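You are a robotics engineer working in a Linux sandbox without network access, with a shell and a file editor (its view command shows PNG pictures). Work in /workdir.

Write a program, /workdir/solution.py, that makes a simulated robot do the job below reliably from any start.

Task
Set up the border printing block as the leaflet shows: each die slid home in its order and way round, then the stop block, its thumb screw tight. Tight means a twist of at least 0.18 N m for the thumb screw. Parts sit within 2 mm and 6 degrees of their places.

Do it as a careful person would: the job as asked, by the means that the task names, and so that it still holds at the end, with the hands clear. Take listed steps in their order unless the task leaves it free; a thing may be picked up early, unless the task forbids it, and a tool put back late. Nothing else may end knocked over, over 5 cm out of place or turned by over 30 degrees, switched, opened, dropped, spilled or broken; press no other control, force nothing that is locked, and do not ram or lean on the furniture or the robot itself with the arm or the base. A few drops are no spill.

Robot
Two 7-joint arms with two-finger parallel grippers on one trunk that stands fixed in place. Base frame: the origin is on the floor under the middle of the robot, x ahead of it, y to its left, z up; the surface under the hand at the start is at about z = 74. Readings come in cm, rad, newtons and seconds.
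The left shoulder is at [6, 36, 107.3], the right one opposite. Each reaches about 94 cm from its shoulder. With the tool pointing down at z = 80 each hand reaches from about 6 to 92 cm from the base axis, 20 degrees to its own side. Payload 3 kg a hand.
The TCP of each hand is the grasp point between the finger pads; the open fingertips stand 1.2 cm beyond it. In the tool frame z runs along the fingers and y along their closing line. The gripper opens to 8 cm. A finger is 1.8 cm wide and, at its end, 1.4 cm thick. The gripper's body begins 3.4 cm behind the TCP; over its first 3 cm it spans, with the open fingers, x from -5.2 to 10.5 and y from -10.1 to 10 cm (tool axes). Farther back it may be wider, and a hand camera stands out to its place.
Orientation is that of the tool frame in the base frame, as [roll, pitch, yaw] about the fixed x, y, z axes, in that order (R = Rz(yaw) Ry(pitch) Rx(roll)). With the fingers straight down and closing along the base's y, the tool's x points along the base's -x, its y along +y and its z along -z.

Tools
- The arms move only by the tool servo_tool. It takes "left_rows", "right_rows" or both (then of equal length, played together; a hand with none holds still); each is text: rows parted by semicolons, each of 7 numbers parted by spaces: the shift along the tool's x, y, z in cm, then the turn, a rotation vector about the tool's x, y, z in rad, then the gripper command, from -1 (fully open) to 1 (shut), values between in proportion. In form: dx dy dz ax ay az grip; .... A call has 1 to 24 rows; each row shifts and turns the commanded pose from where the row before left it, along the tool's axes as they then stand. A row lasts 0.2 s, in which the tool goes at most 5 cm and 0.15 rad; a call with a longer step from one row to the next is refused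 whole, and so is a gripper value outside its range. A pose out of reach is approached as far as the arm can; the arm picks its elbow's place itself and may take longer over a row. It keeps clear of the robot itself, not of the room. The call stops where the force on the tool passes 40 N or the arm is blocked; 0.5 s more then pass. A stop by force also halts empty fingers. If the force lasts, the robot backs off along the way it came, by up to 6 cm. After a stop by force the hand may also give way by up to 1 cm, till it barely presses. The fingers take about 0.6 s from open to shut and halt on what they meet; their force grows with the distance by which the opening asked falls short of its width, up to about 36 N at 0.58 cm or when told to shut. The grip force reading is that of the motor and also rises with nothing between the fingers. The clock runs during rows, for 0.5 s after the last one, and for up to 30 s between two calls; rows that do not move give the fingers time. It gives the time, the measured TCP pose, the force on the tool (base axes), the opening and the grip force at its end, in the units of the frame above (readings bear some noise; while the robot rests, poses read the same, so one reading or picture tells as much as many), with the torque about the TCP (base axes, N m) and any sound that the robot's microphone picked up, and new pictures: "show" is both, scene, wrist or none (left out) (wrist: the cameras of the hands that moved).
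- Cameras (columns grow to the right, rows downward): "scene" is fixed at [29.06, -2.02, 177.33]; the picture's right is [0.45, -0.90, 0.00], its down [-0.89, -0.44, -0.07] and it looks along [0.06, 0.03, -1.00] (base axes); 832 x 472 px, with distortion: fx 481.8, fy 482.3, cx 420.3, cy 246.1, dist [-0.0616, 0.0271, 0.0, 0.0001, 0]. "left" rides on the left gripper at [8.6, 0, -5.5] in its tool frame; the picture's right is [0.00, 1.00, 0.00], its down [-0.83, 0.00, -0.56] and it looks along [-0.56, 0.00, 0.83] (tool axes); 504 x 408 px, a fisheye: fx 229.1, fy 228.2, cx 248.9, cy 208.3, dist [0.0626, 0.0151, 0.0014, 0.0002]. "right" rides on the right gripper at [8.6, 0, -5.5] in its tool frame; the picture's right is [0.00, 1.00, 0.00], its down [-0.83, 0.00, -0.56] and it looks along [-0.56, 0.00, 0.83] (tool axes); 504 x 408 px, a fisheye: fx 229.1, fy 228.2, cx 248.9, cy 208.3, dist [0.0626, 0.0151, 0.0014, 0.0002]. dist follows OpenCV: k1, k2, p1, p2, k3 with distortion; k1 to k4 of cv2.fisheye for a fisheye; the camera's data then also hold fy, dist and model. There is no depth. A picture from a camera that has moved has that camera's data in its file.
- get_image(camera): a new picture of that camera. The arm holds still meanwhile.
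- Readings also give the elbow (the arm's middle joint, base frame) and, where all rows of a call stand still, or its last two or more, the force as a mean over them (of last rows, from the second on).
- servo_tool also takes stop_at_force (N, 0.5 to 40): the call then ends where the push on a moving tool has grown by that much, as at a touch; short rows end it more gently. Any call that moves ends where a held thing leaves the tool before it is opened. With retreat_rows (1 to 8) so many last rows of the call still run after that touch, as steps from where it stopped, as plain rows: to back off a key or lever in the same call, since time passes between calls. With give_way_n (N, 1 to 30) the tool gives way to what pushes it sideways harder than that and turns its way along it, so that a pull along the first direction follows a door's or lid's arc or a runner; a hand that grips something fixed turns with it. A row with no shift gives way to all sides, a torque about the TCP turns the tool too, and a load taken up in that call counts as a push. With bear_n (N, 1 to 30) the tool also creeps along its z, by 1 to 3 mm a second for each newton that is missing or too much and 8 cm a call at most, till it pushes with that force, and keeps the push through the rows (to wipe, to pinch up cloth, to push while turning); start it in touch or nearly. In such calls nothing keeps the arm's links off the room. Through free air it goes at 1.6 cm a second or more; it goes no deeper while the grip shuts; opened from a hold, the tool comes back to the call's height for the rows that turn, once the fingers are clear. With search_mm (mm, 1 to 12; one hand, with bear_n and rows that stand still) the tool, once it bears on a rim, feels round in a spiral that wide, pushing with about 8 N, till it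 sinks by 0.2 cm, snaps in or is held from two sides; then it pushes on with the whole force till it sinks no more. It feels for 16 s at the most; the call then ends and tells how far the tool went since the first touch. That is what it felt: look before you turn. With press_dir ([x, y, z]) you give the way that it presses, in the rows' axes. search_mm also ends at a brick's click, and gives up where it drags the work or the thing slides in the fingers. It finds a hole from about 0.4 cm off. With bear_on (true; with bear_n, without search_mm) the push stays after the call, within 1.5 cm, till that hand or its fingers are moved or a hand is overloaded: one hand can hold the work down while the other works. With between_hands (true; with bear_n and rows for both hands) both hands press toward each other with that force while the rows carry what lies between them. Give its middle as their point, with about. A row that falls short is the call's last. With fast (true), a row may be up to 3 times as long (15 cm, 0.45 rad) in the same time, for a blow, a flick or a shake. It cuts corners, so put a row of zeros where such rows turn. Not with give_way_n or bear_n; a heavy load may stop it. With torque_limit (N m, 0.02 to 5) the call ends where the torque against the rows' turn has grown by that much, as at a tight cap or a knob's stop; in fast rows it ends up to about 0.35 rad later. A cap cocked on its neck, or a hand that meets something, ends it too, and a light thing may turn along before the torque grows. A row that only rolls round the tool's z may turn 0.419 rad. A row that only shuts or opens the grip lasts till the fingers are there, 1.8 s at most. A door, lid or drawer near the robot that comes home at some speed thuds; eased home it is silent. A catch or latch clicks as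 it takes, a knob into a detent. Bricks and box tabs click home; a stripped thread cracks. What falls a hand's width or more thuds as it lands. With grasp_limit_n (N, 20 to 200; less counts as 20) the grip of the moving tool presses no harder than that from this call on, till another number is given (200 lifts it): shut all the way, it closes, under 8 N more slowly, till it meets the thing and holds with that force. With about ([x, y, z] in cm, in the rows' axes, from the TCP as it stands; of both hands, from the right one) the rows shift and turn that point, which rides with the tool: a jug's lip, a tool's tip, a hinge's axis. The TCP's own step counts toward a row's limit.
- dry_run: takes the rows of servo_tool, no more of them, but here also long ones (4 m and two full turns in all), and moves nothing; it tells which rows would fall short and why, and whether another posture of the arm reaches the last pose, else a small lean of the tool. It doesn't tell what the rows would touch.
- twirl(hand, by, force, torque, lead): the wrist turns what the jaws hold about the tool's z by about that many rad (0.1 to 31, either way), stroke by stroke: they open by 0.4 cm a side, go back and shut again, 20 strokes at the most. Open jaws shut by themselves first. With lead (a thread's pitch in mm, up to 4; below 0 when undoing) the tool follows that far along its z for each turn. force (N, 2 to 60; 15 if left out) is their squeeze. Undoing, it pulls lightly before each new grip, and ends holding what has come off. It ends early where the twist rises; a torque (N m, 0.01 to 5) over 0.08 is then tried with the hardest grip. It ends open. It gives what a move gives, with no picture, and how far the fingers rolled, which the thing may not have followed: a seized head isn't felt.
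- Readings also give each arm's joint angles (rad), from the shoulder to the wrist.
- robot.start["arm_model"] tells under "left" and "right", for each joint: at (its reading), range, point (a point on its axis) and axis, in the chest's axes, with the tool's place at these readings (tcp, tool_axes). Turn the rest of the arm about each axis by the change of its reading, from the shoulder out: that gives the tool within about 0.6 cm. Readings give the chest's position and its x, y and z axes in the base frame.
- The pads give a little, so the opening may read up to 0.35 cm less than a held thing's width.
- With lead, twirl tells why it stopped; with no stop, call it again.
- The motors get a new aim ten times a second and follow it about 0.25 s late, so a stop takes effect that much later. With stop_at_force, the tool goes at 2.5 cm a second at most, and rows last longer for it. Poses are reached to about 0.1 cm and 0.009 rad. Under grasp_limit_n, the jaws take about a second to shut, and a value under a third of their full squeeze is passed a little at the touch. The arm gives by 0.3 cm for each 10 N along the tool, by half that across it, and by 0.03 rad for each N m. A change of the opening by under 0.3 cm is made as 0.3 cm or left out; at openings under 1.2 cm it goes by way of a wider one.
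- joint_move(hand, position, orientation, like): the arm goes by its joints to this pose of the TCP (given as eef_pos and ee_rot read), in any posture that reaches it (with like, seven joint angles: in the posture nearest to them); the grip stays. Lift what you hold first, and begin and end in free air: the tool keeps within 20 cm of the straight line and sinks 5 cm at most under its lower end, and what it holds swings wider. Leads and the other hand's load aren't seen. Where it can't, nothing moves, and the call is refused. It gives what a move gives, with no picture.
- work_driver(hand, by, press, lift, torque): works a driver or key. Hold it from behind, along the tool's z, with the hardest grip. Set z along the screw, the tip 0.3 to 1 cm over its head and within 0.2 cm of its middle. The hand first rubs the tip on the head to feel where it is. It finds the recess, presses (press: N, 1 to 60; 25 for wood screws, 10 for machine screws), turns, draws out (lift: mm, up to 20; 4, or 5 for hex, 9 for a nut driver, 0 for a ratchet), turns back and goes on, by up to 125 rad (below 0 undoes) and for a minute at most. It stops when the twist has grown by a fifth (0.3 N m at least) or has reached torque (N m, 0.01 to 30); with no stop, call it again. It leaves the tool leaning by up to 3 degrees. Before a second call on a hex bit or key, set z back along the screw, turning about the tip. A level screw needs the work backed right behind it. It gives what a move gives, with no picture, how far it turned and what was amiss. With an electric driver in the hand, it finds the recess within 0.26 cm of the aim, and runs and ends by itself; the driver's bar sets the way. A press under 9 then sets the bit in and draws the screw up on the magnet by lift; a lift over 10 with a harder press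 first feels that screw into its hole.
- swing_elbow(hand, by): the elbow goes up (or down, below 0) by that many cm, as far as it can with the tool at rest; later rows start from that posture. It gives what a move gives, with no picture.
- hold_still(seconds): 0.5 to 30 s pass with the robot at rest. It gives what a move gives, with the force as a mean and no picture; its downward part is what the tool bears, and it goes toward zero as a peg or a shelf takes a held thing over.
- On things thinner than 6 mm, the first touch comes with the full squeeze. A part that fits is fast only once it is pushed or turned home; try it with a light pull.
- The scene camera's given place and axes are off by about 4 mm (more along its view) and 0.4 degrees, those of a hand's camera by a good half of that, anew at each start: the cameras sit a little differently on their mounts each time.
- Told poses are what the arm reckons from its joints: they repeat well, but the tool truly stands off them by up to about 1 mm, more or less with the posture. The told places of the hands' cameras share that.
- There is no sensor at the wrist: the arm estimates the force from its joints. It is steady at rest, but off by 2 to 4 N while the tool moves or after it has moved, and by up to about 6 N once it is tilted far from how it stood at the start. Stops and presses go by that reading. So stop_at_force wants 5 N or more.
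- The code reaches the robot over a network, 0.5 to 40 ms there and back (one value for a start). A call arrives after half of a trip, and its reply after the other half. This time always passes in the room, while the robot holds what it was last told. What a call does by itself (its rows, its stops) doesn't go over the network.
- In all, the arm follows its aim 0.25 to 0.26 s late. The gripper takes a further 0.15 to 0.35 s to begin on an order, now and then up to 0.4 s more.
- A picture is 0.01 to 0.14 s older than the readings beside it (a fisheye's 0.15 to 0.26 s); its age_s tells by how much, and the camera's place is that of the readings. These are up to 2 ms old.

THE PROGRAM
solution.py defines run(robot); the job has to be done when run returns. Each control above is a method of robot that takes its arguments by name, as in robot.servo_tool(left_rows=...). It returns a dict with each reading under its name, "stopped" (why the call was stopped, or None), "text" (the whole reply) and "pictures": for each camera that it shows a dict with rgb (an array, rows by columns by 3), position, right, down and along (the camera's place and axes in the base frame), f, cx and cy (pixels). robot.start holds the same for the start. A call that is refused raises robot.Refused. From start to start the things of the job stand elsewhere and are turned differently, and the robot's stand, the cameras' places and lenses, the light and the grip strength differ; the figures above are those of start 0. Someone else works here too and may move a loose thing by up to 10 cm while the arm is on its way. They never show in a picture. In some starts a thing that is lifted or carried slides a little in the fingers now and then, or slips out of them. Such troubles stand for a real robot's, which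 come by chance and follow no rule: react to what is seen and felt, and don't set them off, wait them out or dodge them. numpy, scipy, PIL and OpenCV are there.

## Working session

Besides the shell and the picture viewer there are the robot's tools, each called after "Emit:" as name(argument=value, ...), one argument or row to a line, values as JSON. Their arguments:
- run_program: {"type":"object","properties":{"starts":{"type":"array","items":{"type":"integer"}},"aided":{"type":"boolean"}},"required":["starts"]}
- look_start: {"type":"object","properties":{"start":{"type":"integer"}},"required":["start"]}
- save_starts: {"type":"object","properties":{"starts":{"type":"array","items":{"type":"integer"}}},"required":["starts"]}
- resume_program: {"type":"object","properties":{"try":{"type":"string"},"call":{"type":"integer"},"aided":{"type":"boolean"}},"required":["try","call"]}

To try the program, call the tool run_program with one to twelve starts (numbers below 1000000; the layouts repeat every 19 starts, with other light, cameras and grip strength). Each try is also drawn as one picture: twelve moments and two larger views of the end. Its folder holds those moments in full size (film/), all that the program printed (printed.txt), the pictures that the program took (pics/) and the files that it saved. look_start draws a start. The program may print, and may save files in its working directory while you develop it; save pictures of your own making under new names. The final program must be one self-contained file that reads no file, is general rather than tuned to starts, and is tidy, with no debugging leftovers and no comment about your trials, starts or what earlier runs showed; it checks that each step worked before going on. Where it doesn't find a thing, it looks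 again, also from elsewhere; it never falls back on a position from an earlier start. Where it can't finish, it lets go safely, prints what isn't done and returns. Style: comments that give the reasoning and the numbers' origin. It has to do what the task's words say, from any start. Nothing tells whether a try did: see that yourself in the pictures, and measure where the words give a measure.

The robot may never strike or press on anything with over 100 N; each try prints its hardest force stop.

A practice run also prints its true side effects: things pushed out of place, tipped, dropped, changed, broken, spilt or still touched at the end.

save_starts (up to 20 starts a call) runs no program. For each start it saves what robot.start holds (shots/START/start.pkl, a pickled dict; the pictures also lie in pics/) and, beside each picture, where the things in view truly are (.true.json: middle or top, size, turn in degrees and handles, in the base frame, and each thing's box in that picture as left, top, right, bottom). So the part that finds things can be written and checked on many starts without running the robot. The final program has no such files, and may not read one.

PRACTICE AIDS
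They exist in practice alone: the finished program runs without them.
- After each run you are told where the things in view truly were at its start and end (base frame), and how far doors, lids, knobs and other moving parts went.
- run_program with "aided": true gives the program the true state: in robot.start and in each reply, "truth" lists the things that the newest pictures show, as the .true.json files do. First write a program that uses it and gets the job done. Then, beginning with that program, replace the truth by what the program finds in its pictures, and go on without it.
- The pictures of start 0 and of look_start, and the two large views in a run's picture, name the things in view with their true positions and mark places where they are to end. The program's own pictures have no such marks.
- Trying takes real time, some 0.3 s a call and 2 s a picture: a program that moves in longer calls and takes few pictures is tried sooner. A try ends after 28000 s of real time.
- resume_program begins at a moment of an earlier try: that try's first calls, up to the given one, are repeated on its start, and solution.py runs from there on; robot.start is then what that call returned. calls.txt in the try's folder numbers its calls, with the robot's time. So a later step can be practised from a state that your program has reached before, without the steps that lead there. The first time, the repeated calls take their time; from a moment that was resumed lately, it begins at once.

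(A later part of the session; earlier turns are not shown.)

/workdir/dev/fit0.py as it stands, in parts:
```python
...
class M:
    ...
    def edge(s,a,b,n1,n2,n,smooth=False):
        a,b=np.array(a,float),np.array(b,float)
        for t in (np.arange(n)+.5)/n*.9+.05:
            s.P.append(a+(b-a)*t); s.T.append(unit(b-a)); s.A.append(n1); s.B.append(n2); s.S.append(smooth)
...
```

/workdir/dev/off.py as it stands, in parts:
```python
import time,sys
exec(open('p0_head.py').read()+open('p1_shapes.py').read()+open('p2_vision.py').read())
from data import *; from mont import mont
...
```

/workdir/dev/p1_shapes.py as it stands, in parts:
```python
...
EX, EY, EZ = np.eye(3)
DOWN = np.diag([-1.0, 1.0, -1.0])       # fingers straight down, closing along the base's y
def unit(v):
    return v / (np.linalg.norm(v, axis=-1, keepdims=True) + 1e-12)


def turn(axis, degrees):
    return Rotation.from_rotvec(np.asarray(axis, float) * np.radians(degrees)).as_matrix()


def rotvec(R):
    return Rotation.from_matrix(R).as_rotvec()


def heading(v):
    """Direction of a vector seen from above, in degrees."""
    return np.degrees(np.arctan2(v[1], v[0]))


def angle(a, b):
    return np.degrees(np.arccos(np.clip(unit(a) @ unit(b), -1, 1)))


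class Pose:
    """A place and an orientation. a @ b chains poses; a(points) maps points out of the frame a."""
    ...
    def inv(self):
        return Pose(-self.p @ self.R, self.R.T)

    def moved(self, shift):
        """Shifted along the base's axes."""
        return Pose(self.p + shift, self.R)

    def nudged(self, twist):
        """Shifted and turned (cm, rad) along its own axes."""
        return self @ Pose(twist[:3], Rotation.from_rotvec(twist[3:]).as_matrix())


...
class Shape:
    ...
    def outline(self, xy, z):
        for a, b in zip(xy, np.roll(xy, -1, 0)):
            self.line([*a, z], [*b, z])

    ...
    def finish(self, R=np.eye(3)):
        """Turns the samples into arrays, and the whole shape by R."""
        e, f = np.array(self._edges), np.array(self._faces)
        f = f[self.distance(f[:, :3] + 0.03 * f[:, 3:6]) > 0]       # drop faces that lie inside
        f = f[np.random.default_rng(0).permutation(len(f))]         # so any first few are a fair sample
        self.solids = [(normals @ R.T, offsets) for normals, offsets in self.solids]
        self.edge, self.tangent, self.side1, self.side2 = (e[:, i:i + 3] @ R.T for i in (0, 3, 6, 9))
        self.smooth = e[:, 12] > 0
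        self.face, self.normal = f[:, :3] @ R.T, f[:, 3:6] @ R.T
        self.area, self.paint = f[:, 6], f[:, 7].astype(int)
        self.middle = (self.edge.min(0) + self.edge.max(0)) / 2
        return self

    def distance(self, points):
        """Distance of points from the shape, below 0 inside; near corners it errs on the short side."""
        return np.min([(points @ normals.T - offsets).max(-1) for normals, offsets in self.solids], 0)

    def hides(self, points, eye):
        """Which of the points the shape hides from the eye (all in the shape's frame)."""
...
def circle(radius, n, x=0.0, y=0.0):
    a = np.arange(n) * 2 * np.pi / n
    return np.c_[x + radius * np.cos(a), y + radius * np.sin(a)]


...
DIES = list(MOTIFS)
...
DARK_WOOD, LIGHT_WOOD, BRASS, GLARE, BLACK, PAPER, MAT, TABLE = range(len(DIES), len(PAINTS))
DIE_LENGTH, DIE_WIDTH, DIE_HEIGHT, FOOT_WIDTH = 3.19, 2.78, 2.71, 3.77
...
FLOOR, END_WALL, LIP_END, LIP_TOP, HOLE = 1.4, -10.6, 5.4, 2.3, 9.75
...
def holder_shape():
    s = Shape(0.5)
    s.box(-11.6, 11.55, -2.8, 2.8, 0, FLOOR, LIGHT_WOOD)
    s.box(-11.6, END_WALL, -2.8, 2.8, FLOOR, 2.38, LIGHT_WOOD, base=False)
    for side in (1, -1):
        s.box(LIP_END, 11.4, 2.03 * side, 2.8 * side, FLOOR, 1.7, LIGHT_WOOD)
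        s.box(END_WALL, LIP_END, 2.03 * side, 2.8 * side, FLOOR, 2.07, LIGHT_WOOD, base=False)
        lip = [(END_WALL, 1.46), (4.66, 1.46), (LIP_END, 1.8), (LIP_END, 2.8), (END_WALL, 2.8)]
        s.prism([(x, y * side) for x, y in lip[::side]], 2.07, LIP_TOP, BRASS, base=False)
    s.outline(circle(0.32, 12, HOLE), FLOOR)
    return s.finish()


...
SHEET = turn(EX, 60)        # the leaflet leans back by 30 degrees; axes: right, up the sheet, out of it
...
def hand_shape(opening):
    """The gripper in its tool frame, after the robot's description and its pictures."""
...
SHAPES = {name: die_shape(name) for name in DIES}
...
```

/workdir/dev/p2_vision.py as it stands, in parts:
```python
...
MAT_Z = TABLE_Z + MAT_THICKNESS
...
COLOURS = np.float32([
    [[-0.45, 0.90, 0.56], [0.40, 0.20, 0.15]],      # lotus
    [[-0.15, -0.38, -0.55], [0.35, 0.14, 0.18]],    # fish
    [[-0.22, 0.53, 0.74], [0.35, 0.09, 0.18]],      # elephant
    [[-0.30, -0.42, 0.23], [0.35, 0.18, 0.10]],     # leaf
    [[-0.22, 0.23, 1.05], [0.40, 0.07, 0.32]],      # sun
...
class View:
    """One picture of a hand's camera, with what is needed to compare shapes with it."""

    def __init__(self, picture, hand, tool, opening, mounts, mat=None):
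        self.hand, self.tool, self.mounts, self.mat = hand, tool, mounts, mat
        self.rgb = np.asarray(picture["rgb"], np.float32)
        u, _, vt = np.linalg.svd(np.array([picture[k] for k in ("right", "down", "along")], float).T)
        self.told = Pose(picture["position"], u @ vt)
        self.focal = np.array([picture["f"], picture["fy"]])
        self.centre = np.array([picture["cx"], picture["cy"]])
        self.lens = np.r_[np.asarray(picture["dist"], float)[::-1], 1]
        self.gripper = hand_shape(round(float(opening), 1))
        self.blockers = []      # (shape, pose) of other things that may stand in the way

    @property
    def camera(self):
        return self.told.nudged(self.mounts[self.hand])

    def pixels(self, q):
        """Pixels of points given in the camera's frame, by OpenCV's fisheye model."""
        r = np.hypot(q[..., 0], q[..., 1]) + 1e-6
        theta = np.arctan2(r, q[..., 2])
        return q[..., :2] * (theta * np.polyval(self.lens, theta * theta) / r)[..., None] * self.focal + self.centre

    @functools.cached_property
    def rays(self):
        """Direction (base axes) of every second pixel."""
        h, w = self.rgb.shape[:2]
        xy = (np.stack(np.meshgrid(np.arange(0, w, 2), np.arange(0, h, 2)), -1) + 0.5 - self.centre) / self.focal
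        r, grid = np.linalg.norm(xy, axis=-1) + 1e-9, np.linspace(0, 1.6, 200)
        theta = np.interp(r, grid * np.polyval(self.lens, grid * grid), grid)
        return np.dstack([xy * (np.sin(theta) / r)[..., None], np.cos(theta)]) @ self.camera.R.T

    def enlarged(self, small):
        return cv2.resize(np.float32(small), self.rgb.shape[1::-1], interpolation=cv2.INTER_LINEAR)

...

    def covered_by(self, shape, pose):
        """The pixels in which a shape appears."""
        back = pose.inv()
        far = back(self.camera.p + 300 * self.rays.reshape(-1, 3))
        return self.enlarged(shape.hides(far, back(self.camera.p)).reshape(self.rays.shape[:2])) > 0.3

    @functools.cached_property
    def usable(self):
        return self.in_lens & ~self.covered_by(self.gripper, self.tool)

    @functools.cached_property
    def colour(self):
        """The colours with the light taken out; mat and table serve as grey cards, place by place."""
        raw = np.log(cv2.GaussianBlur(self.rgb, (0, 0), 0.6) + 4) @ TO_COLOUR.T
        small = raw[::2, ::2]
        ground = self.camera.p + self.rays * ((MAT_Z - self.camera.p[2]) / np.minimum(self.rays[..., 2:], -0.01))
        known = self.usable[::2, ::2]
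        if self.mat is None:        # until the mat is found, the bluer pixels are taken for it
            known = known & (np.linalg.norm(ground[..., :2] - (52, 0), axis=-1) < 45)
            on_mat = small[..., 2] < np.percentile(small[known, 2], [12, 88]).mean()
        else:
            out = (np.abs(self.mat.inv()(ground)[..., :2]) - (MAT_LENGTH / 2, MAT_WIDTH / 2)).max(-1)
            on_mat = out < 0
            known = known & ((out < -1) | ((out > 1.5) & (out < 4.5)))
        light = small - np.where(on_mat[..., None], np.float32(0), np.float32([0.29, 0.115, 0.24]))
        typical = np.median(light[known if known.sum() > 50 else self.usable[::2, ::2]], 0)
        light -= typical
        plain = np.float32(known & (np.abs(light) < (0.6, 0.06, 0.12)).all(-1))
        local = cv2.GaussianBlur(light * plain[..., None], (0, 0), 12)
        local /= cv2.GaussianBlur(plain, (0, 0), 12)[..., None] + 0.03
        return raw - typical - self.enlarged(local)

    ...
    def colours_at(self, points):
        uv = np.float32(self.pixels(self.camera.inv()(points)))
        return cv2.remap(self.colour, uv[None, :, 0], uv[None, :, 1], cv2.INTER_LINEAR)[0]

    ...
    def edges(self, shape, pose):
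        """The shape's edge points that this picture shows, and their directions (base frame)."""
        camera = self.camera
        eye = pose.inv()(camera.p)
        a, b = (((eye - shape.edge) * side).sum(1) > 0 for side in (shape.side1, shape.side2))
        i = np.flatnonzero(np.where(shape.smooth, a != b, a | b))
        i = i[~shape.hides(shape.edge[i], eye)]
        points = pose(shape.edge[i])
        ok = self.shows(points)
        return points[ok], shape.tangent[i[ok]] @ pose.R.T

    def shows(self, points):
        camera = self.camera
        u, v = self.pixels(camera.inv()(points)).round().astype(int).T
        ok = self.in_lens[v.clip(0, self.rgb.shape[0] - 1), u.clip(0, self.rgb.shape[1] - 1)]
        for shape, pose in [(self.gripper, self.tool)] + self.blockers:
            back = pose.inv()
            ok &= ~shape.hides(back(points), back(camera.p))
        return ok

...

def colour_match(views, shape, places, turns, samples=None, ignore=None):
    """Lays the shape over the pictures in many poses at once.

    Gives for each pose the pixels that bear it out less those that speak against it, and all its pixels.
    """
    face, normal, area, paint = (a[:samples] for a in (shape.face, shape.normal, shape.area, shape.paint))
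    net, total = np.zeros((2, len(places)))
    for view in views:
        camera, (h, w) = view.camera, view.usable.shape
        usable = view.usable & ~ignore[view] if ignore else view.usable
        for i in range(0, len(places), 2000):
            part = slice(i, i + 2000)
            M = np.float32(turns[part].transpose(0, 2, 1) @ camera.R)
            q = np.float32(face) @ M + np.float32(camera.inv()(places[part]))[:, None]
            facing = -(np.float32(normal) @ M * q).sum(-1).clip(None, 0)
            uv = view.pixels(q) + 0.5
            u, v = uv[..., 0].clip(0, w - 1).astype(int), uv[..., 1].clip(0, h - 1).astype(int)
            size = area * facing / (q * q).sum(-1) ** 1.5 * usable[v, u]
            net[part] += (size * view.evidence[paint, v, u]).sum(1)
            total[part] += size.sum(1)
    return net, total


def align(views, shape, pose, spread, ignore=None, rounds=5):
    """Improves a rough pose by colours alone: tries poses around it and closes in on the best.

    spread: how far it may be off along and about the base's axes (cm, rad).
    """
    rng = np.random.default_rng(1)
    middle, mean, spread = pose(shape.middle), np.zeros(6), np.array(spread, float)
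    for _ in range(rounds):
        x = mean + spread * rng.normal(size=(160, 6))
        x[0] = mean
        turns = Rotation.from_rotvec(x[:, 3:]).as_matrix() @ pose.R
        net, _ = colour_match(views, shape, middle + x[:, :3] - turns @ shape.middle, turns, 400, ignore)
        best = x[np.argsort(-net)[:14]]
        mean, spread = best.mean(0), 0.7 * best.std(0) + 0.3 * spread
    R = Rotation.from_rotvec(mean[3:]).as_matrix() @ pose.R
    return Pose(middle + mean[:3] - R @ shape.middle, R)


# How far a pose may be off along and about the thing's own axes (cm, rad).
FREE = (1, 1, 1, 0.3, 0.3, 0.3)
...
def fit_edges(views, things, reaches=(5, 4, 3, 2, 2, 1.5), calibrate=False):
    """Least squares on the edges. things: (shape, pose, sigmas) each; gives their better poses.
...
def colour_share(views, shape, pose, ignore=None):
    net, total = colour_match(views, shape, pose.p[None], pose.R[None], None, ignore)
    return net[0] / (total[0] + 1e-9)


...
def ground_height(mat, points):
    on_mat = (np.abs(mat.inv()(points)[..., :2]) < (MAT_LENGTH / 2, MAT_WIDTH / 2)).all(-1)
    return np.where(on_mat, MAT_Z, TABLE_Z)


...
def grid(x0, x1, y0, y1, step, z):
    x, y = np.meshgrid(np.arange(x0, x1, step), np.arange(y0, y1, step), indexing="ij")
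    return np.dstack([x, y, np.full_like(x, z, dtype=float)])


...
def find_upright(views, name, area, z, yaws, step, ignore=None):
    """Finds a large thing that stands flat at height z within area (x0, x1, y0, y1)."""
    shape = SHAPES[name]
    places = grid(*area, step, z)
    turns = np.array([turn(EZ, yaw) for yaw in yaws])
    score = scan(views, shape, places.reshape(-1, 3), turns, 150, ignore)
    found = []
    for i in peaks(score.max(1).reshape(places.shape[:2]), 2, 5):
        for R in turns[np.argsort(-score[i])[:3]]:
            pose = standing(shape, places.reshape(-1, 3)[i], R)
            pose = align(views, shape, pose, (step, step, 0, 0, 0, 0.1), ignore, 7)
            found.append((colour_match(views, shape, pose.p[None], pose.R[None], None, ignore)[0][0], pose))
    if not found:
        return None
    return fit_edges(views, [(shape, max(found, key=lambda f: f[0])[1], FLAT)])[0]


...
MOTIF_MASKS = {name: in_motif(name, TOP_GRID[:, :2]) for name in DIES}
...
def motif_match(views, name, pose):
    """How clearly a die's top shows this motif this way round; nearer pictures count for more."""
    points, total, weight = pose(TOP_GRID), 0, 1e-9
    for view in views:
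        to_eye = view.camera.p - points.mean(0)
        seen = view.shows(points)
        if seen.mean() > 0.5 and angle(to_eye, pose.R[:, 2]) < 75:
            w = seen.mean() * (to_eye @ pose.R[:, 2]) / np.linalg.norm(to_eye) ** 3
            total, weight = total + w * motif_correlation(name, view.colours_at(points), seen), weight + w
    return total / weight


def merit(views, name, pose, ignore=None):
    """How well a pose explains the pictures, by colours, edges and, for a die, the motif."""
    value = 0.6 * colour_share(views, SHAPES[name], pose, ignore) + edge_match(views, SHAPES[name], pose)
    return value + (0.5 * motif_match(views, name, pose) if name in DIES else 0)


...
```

```bash
cd /workdir/dev; python - <<'E'
import re
s=open('p2_vision.py').read()
# blockers replace the ignore masks
s=s.replace("def __init__(self, picture, hand, tool, opening, mounts, mat=None):","def __init__(self, picture, hand, tool, opening, mounts, things):")
s=s.replace("self.hand, self.tool, self.mounts, self.mat = hand, tool, mounts, mat","self.hand, self.tool, self.mounts = hand, tool, mounts\n        self.things = things        # name: pose of all that is known, kept up to date by the caller")
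s=s.replace("        self.blockers = []      # (shape, pose) of other things that may stand in the way\n","        self._covered = {}\n")
s=s.replace("if self.mat is None: ",'if "mat" not in self.things:').replace("self.mat.inv()",'self.things["mat"].inv()')
a=s.index("    def covered_by"); b=s.index("    @functools.cached_property\n    def usable")
s=s[:a]+'''    def covered_by(self, shape, pose):
        """The pixels in which a shape appears."""
        if self._covered.get(shape, (None,))[0] is not pose:
            eye, rays = pose.inv()(self.camera.p), self.rays @ pose.R
            axis = unit(shape.middle - eye)
            cone = (unit(shape.edge - eye) @ axis).min()
            near = rays @ axis > (cone - 0.01 if cone > 0.1 else -1)
            near[near] = shape.hides(eye + 300 * rays[near], eye)
            self._covered[shape] = pose, self.enlarged(near) > 0.2
        return self._covered[shape][1]

    def others(self, shape):
        return [(SHAPES[n], pose) for n, pose in self.things.items() if n != "mat" and SHAPES[n] is not shape]

    def telling(self, shape):
        """The pixels whose colour says something about this shape: not those of known look-alikes."""
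        mask = self.usable
        for other, pose in self.others(shape):
            if not (other is SHAPES["holder"] and DARK_WOOD == np.median(shape.paint)):
                mask = mask & ~self.covered_by(other, pose)
        return mask

'''+s[b:]
s=s.replace("ok = self.shows(points)\n","ok = self.shows(points, shape)\n")
s=s.replace("    def shows(self, points):\n","    def shows(self, points, own):\n        \"\"\"Which of these points of the shape own lie in the picture with nothing else in front.\"\"\"\n")
s=s.replace("+ self.blockers:","+ self.others(own):")
s=s.replace("seen = view.shows(points)","seen = view.shows(points, SHAPES[name])")
s=s.replace("usable = view.usable & ~ignore[view] if ignore else view.usable","usable = view.telling(shape)")
s=s.replace(", ignore=None","").replace(", None, ignore)",")").replace(", ignore, ",", ").replace(", ignore)",")")
open('p2_vision.py','w').write(s)
s=open('p1_shapes.py').read()
s=s.replace('''    s.outline(circle(0.32, 12, HOLE), FLOOR)
    return s.finish()''','''    s.outline(circle(0.32, 12, HOLE), FLOOR)
    return s.finish()''')
open('p1_shapes.py','w').write(s)
E
grep -n ignore p2_vision.py
cat >> p2_vision.py <<'E'


def believable(name, score, pose):
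    """Right fits score over 0.9 for a die whose motif shows, else over 0.55; wrong ones far less."""
    return score > (0.8 if name in DIES and pose.R[2, 2] > 0.7 else 0.5)


def fit_held(views, name, pose, closing):
    """A part between the fingers can only slide along the pads and swing about their closing line."""
    shape = SHAPES[name]
    frame = Pose(pose(shape.middle), closing)
    best = None
    for rough in (pose, align(views, shape, pose, (0.3, 0, 0.3, 0, 0.15, 0), axes=closing)):
        across = np.abs(frame.R[:, 1] @ rough.R) > 0.9
        sigmas = np.r_[np.where(across, 0.1, 1), np.where(across, 0.3, 0.1 if name == "screw" else 0.006)]
        fit = fit_edges(views, [(shape, rough, sigmas)])[0]
        score = merit(views, name, fit)
        if best is None or score > best[0] + 0.02:
            best = score, fit
    return best


def read_leaflet(view, leaflet):
    """Reads the drawing "from above": the dies from the closed end on, and which are upside down.

    The drawing shows the holder at 0.8 of its size, 10.2 cm right of the sheet's middle and 4.85 up it.
    """
    points = grid(-12.5, 7.5, -3, 3, 0.1, 0)
    on_sheet = (leaflet @ Pose(R=SHEET))(0.8 * points + (10.2, 4.85, 0)).reshape(-1, 3)
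    drawing = view.colours_at(on_sheet).reshape(points.shape) * np.float32([0.5, 1, 1])
    found = []
    for name in DIES:
        contrast = (COLOURS[DIES.index(name), 0] - COLOURS[DARK_WOOD, 0]) * (0.5, 1, 1)
        upright = np.float32(ndimage.gaussian_filter(1.0 * MOTIF_MASKS[name].reshape(30, 26), 0.7)[..., None] * contrast)
        up, down = (cv2.matchTemplate(drawing, np.ascontiguousarray(t), cv2.TM_CCOEFF_NORMED)
                    for t in (upright, upright[::-1, ::-1]))
        either = np.maximum(up, down)
        flipped = name != "sun" and down.max() > up.max() + 0.02      # the sun is the same both ways
        found.append((either.max(1).argmax() * 0.1, either.max(), name, flipped))
    found.sort()
    pitch = np.diff([f[0] for f in found])
    if min(f[1] for f in found) > 0.4 and np.abs(pitch - DIE_LENGTH).max() < 0.6:
        return [(name, flipped) for _, _, name, flipped in found]
    return None
E
python - <<'E'
s=open('/workdir/dev/p2_vision.py').read()
a=s.index("def align("); b=s.index("# How far a pose may be off along")
s=s[:a]+'''def align(views, shape, pose, spread, rounds=5, axes=np.eye(3)):
    """Improves a rough pose by colours alone: tries poses around it and closes in on the best.

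    spread: how far it may be off along and about the given axes (cm, rad).
    """
    def poses(x):
        turns = Rotation.from_rotvec(x[:, 3:] @ axes.T).as_matrix() @ pose.R
        return pose(shape.middle) + x[:, :3] @ axes.T - turns @ shape.middle, turns

    rng = np.random.default_rng(1)
    mean, spread = np.zeros(6), np.array(spread, float)
    for _ in range(rounds):
        x = mean + spread * rng.normal(size=(160, 6))
        x[0] = mean
        net, _ = colour_match(views, shape, *poses(x), 400)
        if np.ptp(net) == 0:
            break
        best = x[np.argsort(-net)[:14]]
        mean, spread = best.mean(0), 0.7 * best.std(0) + 0.3 * spread
    return Pose(*(a[0] for a in poses(mean[None])))


'''+s[b:]
s=s.replace('''    net, total = colour_match(views, shape, pose.p[None], pose.R[None])
    return net[0] / (total[0] + 1e-9)''','''    """How well the colours bear out a pose, -1 to 1; 0.4 where look-alikes cover it all."""
    net, total = colour_match(views, shape, pose.p[None], pose.R[None])
    return (net[0] + 0.4 * 5e-4) / (total[0] + 5e-4)''')
open('/workdir/dev/p2_vision.py','w').write(s)
E
cat > p3_motion.py <<'E'


# --------------------------------------------------------------------------------------------------
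# Moving
# --------------------------------------------------------------------------------------------------

CARRY_Z = MAT_Z + 8.7       # a part hangs up to 3.5 cm under the TCP, and the filled holder is 4.3 high
HIGH_Z = 104.5              # the fingertips pass over the leaflet, which is 26.5 cm high


class Mishap(Exception):
    """A step did not work out; the job goes on from a fresh look."""


def facing(yaw):
    """The tool pointing down, its camera looking toward this heading."""
    return turn(EZ, yaw) @ DOWN


class Arm:
    def __init__(self, name, start):
        self.name, self.side = name, 1 if name == "left" else -1
        self.shoulder = np.array([6, 36 * self.side, 107.3])
        self.park = Pose((34, 48 * self.side, HIGH_Z), DOWN)
        self.opening = 8.0          # as asked; 0 is a full squeeze
        self.holds = None           # name of the part between the fingers ...
        self.grasp = None           # ... its pose in the tool frame ...
        self.grip_width = None      # ... and the opening that it gave
        self.read(start)
        self.aim = self.tool        # the commanded pose, which rows count from

    def read(self, reply):
        if reply.get(self.name + "_eef_pos") is not None:
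            R = Rotation.from_euler("xyz", reply[self.name + "_ee_rot"]).as_matrix()
            self.tool, self.width = Pose(reply[self.name + "_eef_pos"], R), reply[self.name + "_width"]

    def easy_yaw(self, point):
        """The tool's yaw with the last joint in the middle of its range (from the arm's model)."""
        return heading(point - self.shoulder) - 45 * self.side

    def split(self, pose):
        """An orientation as a lean from straight down and a yaw, the yaw counted as the wrist turns."""
        z = pose.R[:, 2]
        lean = unit(np.cross(-EZ, z)) * angle(-EZ, z)
        easy = self.easy_yaw(pose.p)
        return lean, easy + (heading(-(turn(-lean, 1) @ pose.R)[:, 0]) - easy + 180) % 360 - 180

    def strain(self, pose):
        """0 for an easy pose, more toward the arm's limits, infinite beyond them.

        The last joint turns 164 degrees each way, and the elbow can add a few. The wrist lies 20.7 cm
        behind the TCP and gets 80.6 cm from the shoulder.
        """
        twist = abs(self.split(pose)[1] - self.easy_yaw(pose.p))
        stretch = np.linalg.norm(pose((0, 0, -20.7)) - self.shoulder)
        across = -pose.p[1] * self.side
        if twist > 170 or stretch > 79.5 or across > 27:
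            return np.inf
        return (max(twist - 110, 0) / 30 + max(stretch - 70, 0) / 6 + max(36 - stretch, 0) / 8
                + max(across - 10, 0) / 15)

    def line(self, a, b, step, turn_step=7.8, ease=False):
        """Poses from a to b, at most step cm and turn_step degrees apart (a row takes 5 and 8.6)."""
        (lean_a, yaw_a), (lean_b, yaw_b) = self.split(a), self.split(b)
        rows = max(np.linalg.norm(b.p - a.p) / step, (abs(yaw_b - yaw_a) + np.linalg.norm(lean_b - lean_a)) / turn_step)
        speeds = np.ones(max(int(np.ceil(rows)), 1))
        if ease:
            speeds = np.r_[0.3, 0.65, speeds, 0.65, 0.3]
        return [Pose(a.p + (b.p - a.p) * t, turn(lean_a + (lean_b - lean_a) * t, 1) @ facing(yaw_a + (yaw_b - yaw_a) * t))
                for t in np.cumsum(speeds) / speeds.sum()]

    def through(self, goals, *args, **kwargs):
        return [pose for a, b in zip([self.aim] + goals, goals) for pose in self.line(a, b, *args, **kwargs)]

    def rows(self, poses):
        steps = [a.inv() @ b for a, b in zip([self.aim] + poses, poses)]
        return "; ".join(" ".join("%.5f" % v for v in (*s.p, *rotvec(s.R), 1 - self.opening / 4)) for s in steps)


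class Workplace:
    """The robot, and what it knows of the things before it."""

    def __init__(self, robot):
        self.robot = robot
        self.arms = [Arm(name, robot.start) for name in ("left", "right")]
        self.things = {}
        self.mounts = {arm.name: np.zeros(6) for arm in self.arms}

    def other(self, arm):
        return self.arms[arm is self.arms[0]]

    def note(self, reply):
        """Takes in the readings of a call, and raises a Mishap if a part has left the fingers."""
        for arm in self.arms:
            arm.read(reply)
            drift = arm.aim.inv() @ arm.tool
            if reply.get("stopped") or np.linalg.norm(drift.p) > 0.6 or np.linalg.norm(rotvec(drift.R)) > 0.04:
                arm.aim = arm.tool
            if arm.holds:
                self.things[arm.holds] = arm.tool @ arm.grasp
        for arm in self.arms:
            if arm.holds and arm.width < 0.5 * arm.grip_width:
                name, arm.holds = arm.holds, None
                raise Mishap(f"the {name} slipped out")
        return reply.get("stopped")

    def play(self, paths, **options):
        """Runs {arm: poses}, and two still rows so that a picture after it is sharp. Gives why it stopped."""
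        count = max(len(poses) for poses in paths.values()) + 2
        for first in range(0, count, 24):
            rows = {}
            for arm, poses in paths.items():
                part = (poses + poses[-1:] * count)[first:min(first + 24, count)]
                rows[arm.name + "_rows"], arm.aim = arm.rows(part), part[-1]
            stopped = self.note(self.robot.servo_tool(**rows, **options))
            if stopped:
                return stopped
        return None

    def move(self, arm, *goals, step=3.5):
        """Straight lines through free air."""
        stopped = self.play({arm: arm.through(list(goals), step, ease=True)})
        if stopped:
            raise Mishap(f"the {arm.name} arm was stopped: {stopped}")

    def creep(self, arm, goal, step=0.45, force=8):
        """A straight line that ends at a touch; the force reading is off by up to 4 N. True if it touched."""
        return bool(self.play({arm: arm.through([goal], step, 2, ease=True)}, stop_at_force=force))

    def settle(self, arm, goal):
        """Goes to a pose nearby and takes out what the joints' friction leaves of the way."""
        touched = self.creep(arm, goal, 0.3)
        miss = goal.p - arm.tool.p
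        if not touched and np.linalg.norm(miss) > 0.04:
            self.creep(arm, arm.aim.moved(miss), 0.3)

    def fingers(self, arm, opening):
        arm.opening = float(np.clip(opening, 0, 8))
        self.note(self.robot.servo_tool(**{arm.name + "_rows": arm.rows([arm.aim])}))

    def look(self, arm):
        picture = self.robot.get_image(camera=arm.name)["pictures"][arm.name]
        return View(picture, arm.name, arm.tool, arm.width, self.mounts, self.things)

    def clearance(self, arm, tool, opening, skip=()):
        """The room (cm) that the hand has in this pose, beyond a margin for what is not known exactly."""
        hand, other = hand_shape(round(opening, 1)), self.other(arm)
        local = np.vstack([hand.edge, hand.face])
        points, margin = tool(local), np.where(local[:, 2] > -1.6, 0.1, 0.4)
        room = (points[:, 2] - ground_height(self.things["mat"], points) - margin).min()
        obstacles = [(SHAPES[n], pose, 0.4 if n == "leaflet" else 0) for n, pose in self.things.items()
                     if n not in ("mat", arm.holds, *skip)]
        if "hand" not in skip:
            obstacles.append((hand_shape(round(other.width, 1)), other.tool, 1))
        for shape, pose, extra in obstacles:
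            q = pose.inv()(points)
            near = ((q > shape.low - 3) & (q < shape.high + 3)).all(1)
            if near.any():
                room = min(room, (shape.distance(q[near]) - margin[near] - extra).min())
        return room

    def reaches(self, arm, *goals):
        """Whether the arm itself says that it gets through these poses."""
        poses = arm.through(list(goals), 100, 80)
        try:
            reply = self.robot.dry_run(**{arm.name + "_rows": arm.rows(poses)})
        except self.robot.Refused:
            return False
        return not reply.get(arm.name + " hand would fall short")

    def travel(self, arm, goal, skip=()):
        """Goes to a pose in free air, round the leaflet and the other hand where they are in the way."""
        start, opening = arm.aim, max(arm.opening, arm.width)
        inward = unit((self.things["mat"].p - EX * 8 - goal.p) * (1, 1, 0))
        away = -self.things["leaflet"].R[:, 1]
        routes = [[goal]]
        for shift in (4 * EZ, 6 * away, 6 * away + 5 * EZ, 12 * away + 8 * EZ, 12 * inward + 8 * EZ):
            routes += [[goal.moved(shift), goal], [start.moved(shift), goal],
                       [start.moved(shift), goal.moved(shift), goal]]
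        routes.append([Pose((*p.p[:2], HIGH_Z + 4), p.R) for p in (start, goal)] + [goal])
        least = min(0.3, *(self.clearance(arm, pose, opening, skip) - 0.1 for pose in (start, goal)))
        for route in routes:
            if (all(self.clearance(arm, pose, opening, skip) > least for pose in arm.through(route, 2.5))
                    and self.reaches(arm, *route)):
                return self.move(arm, *route)
        raise Mishap(f"the {arm.name} hand has no free way")

    def rise(self, arm, height=CARRY_Z):
        """Draws the tool back along the fingers, clear of what is between them, and then up."""
        back = arm.aim.nudged([0, 0, -3, 0, 0, 0])
        if arm.aim.p[2] < height - 0.3:
            self.move(arm, Pose((*back.p[:2], max(height, back.p[2])), back.R), step=2)

    def park(self, arm):
        if np.linalg.norm(arm.aim.p - arm.park.p) > 1:
            self.rise(arm)
            self.travel(arm, arm.park)

    def visit(self, arm, goal):
        """Travels to a pose with the other arm out of the way."""
        self.park(self.other(arm))
        self.travel(arm, goal)

    def viewpoints(self, point, height, yaws, arms=None):
        """Poses that show a point from this height above it, as (arm, pose), the easiest first.

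        yaws are counted from each arm's easiest one.
        """
        found = []
        for arm, (rank, yaw), back in itertools.product(arms or self.arms, enumerate(yaws), (0, 4, 8)):
            R = facing(arm.easy_yaw(point) + yaw)
            pose = Pose(point + EZ * height + R[:, 0] * back + unit((arm.shoulder - point) * (1, 1, 0)) * back / 2, R)
            parked = np.linalg.norm(arm.aim.p - arm.park.p) < 1
            cost = arm.strain(pose) + 0.3 * rank + back / 8 + 0.3 * parked
            if cost < np.inf and self.clearance(arm, pose, 8, ["hand"]) > 0.5:
                found.append((cost, arm, pose))
        return [f[1:] for f in sorted(found, key=lambda f: f[0])]

    def look_at(self, point, height, yaws=(0, 45, -45, 90, -90), arms=None):
        for arm, pose in self.viewpoints(point, height, yaws, arms)[:8]:
            if self.reaches(arm, pose):
                self.visit(arm, pose)
                return self.look(arm)
        raise Mishap("no place to look from")
E
python - <<'E'
s=open('/workdir/dev/p1_shapes.py').read()
s=s.replace("        self.middle = (self.edge.min(0) + self.edge.max(0)) / 2\n","        self.low, self.high = self.edge.min(0), self.edge.max(0)\n        self.middle = (self.low + self.high) / 2\n")
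open('/workdir/dev/p1_shapes.py','w').write(s)
E
grep -h -m3 -i "fall short\|dry" /workdir/runs/00[345]_start0/printed.txt | cut -c1-700 | head -8; grep -n "twirl\|bear_n" -A2 ex3.py | head -40
```

```text
{'stopped': None, 'text': 'right hand would fall short: row 2, 3, 5 (row 2: joint 7 at its end (1 is at the shoulder); short by 0.0 cm and 1.047 rad; no clear posture reaches the last pose from here)', 'right hand would fall short': 'row 2, 3, 5 (row 2: joint 7 at its end (1 is at the shoulder); short by 0.0 cm and 1.047 rad; no clear posture reaches the last pose from here)', 'pictures': {}}
39:    o=d.servo(h,[[0,0,0,0,0,0,1]]*3,bear_n=10,search_mm=4); say(o); rep(h,'search'); d.pic(h,'searched')
40-    for i in range(6):
41:        o=d.upd(robot.twirl(hand=h,by=12.5,force=15,torque=.25,lead=1.0)); say(o); d.grip[h]=1-d.last[h+'_width']/4; d.pic(h,'twirl')
42-        if 'tight' in o['text'] or 'twist' in o['text']: break
43-    d.dump()
```

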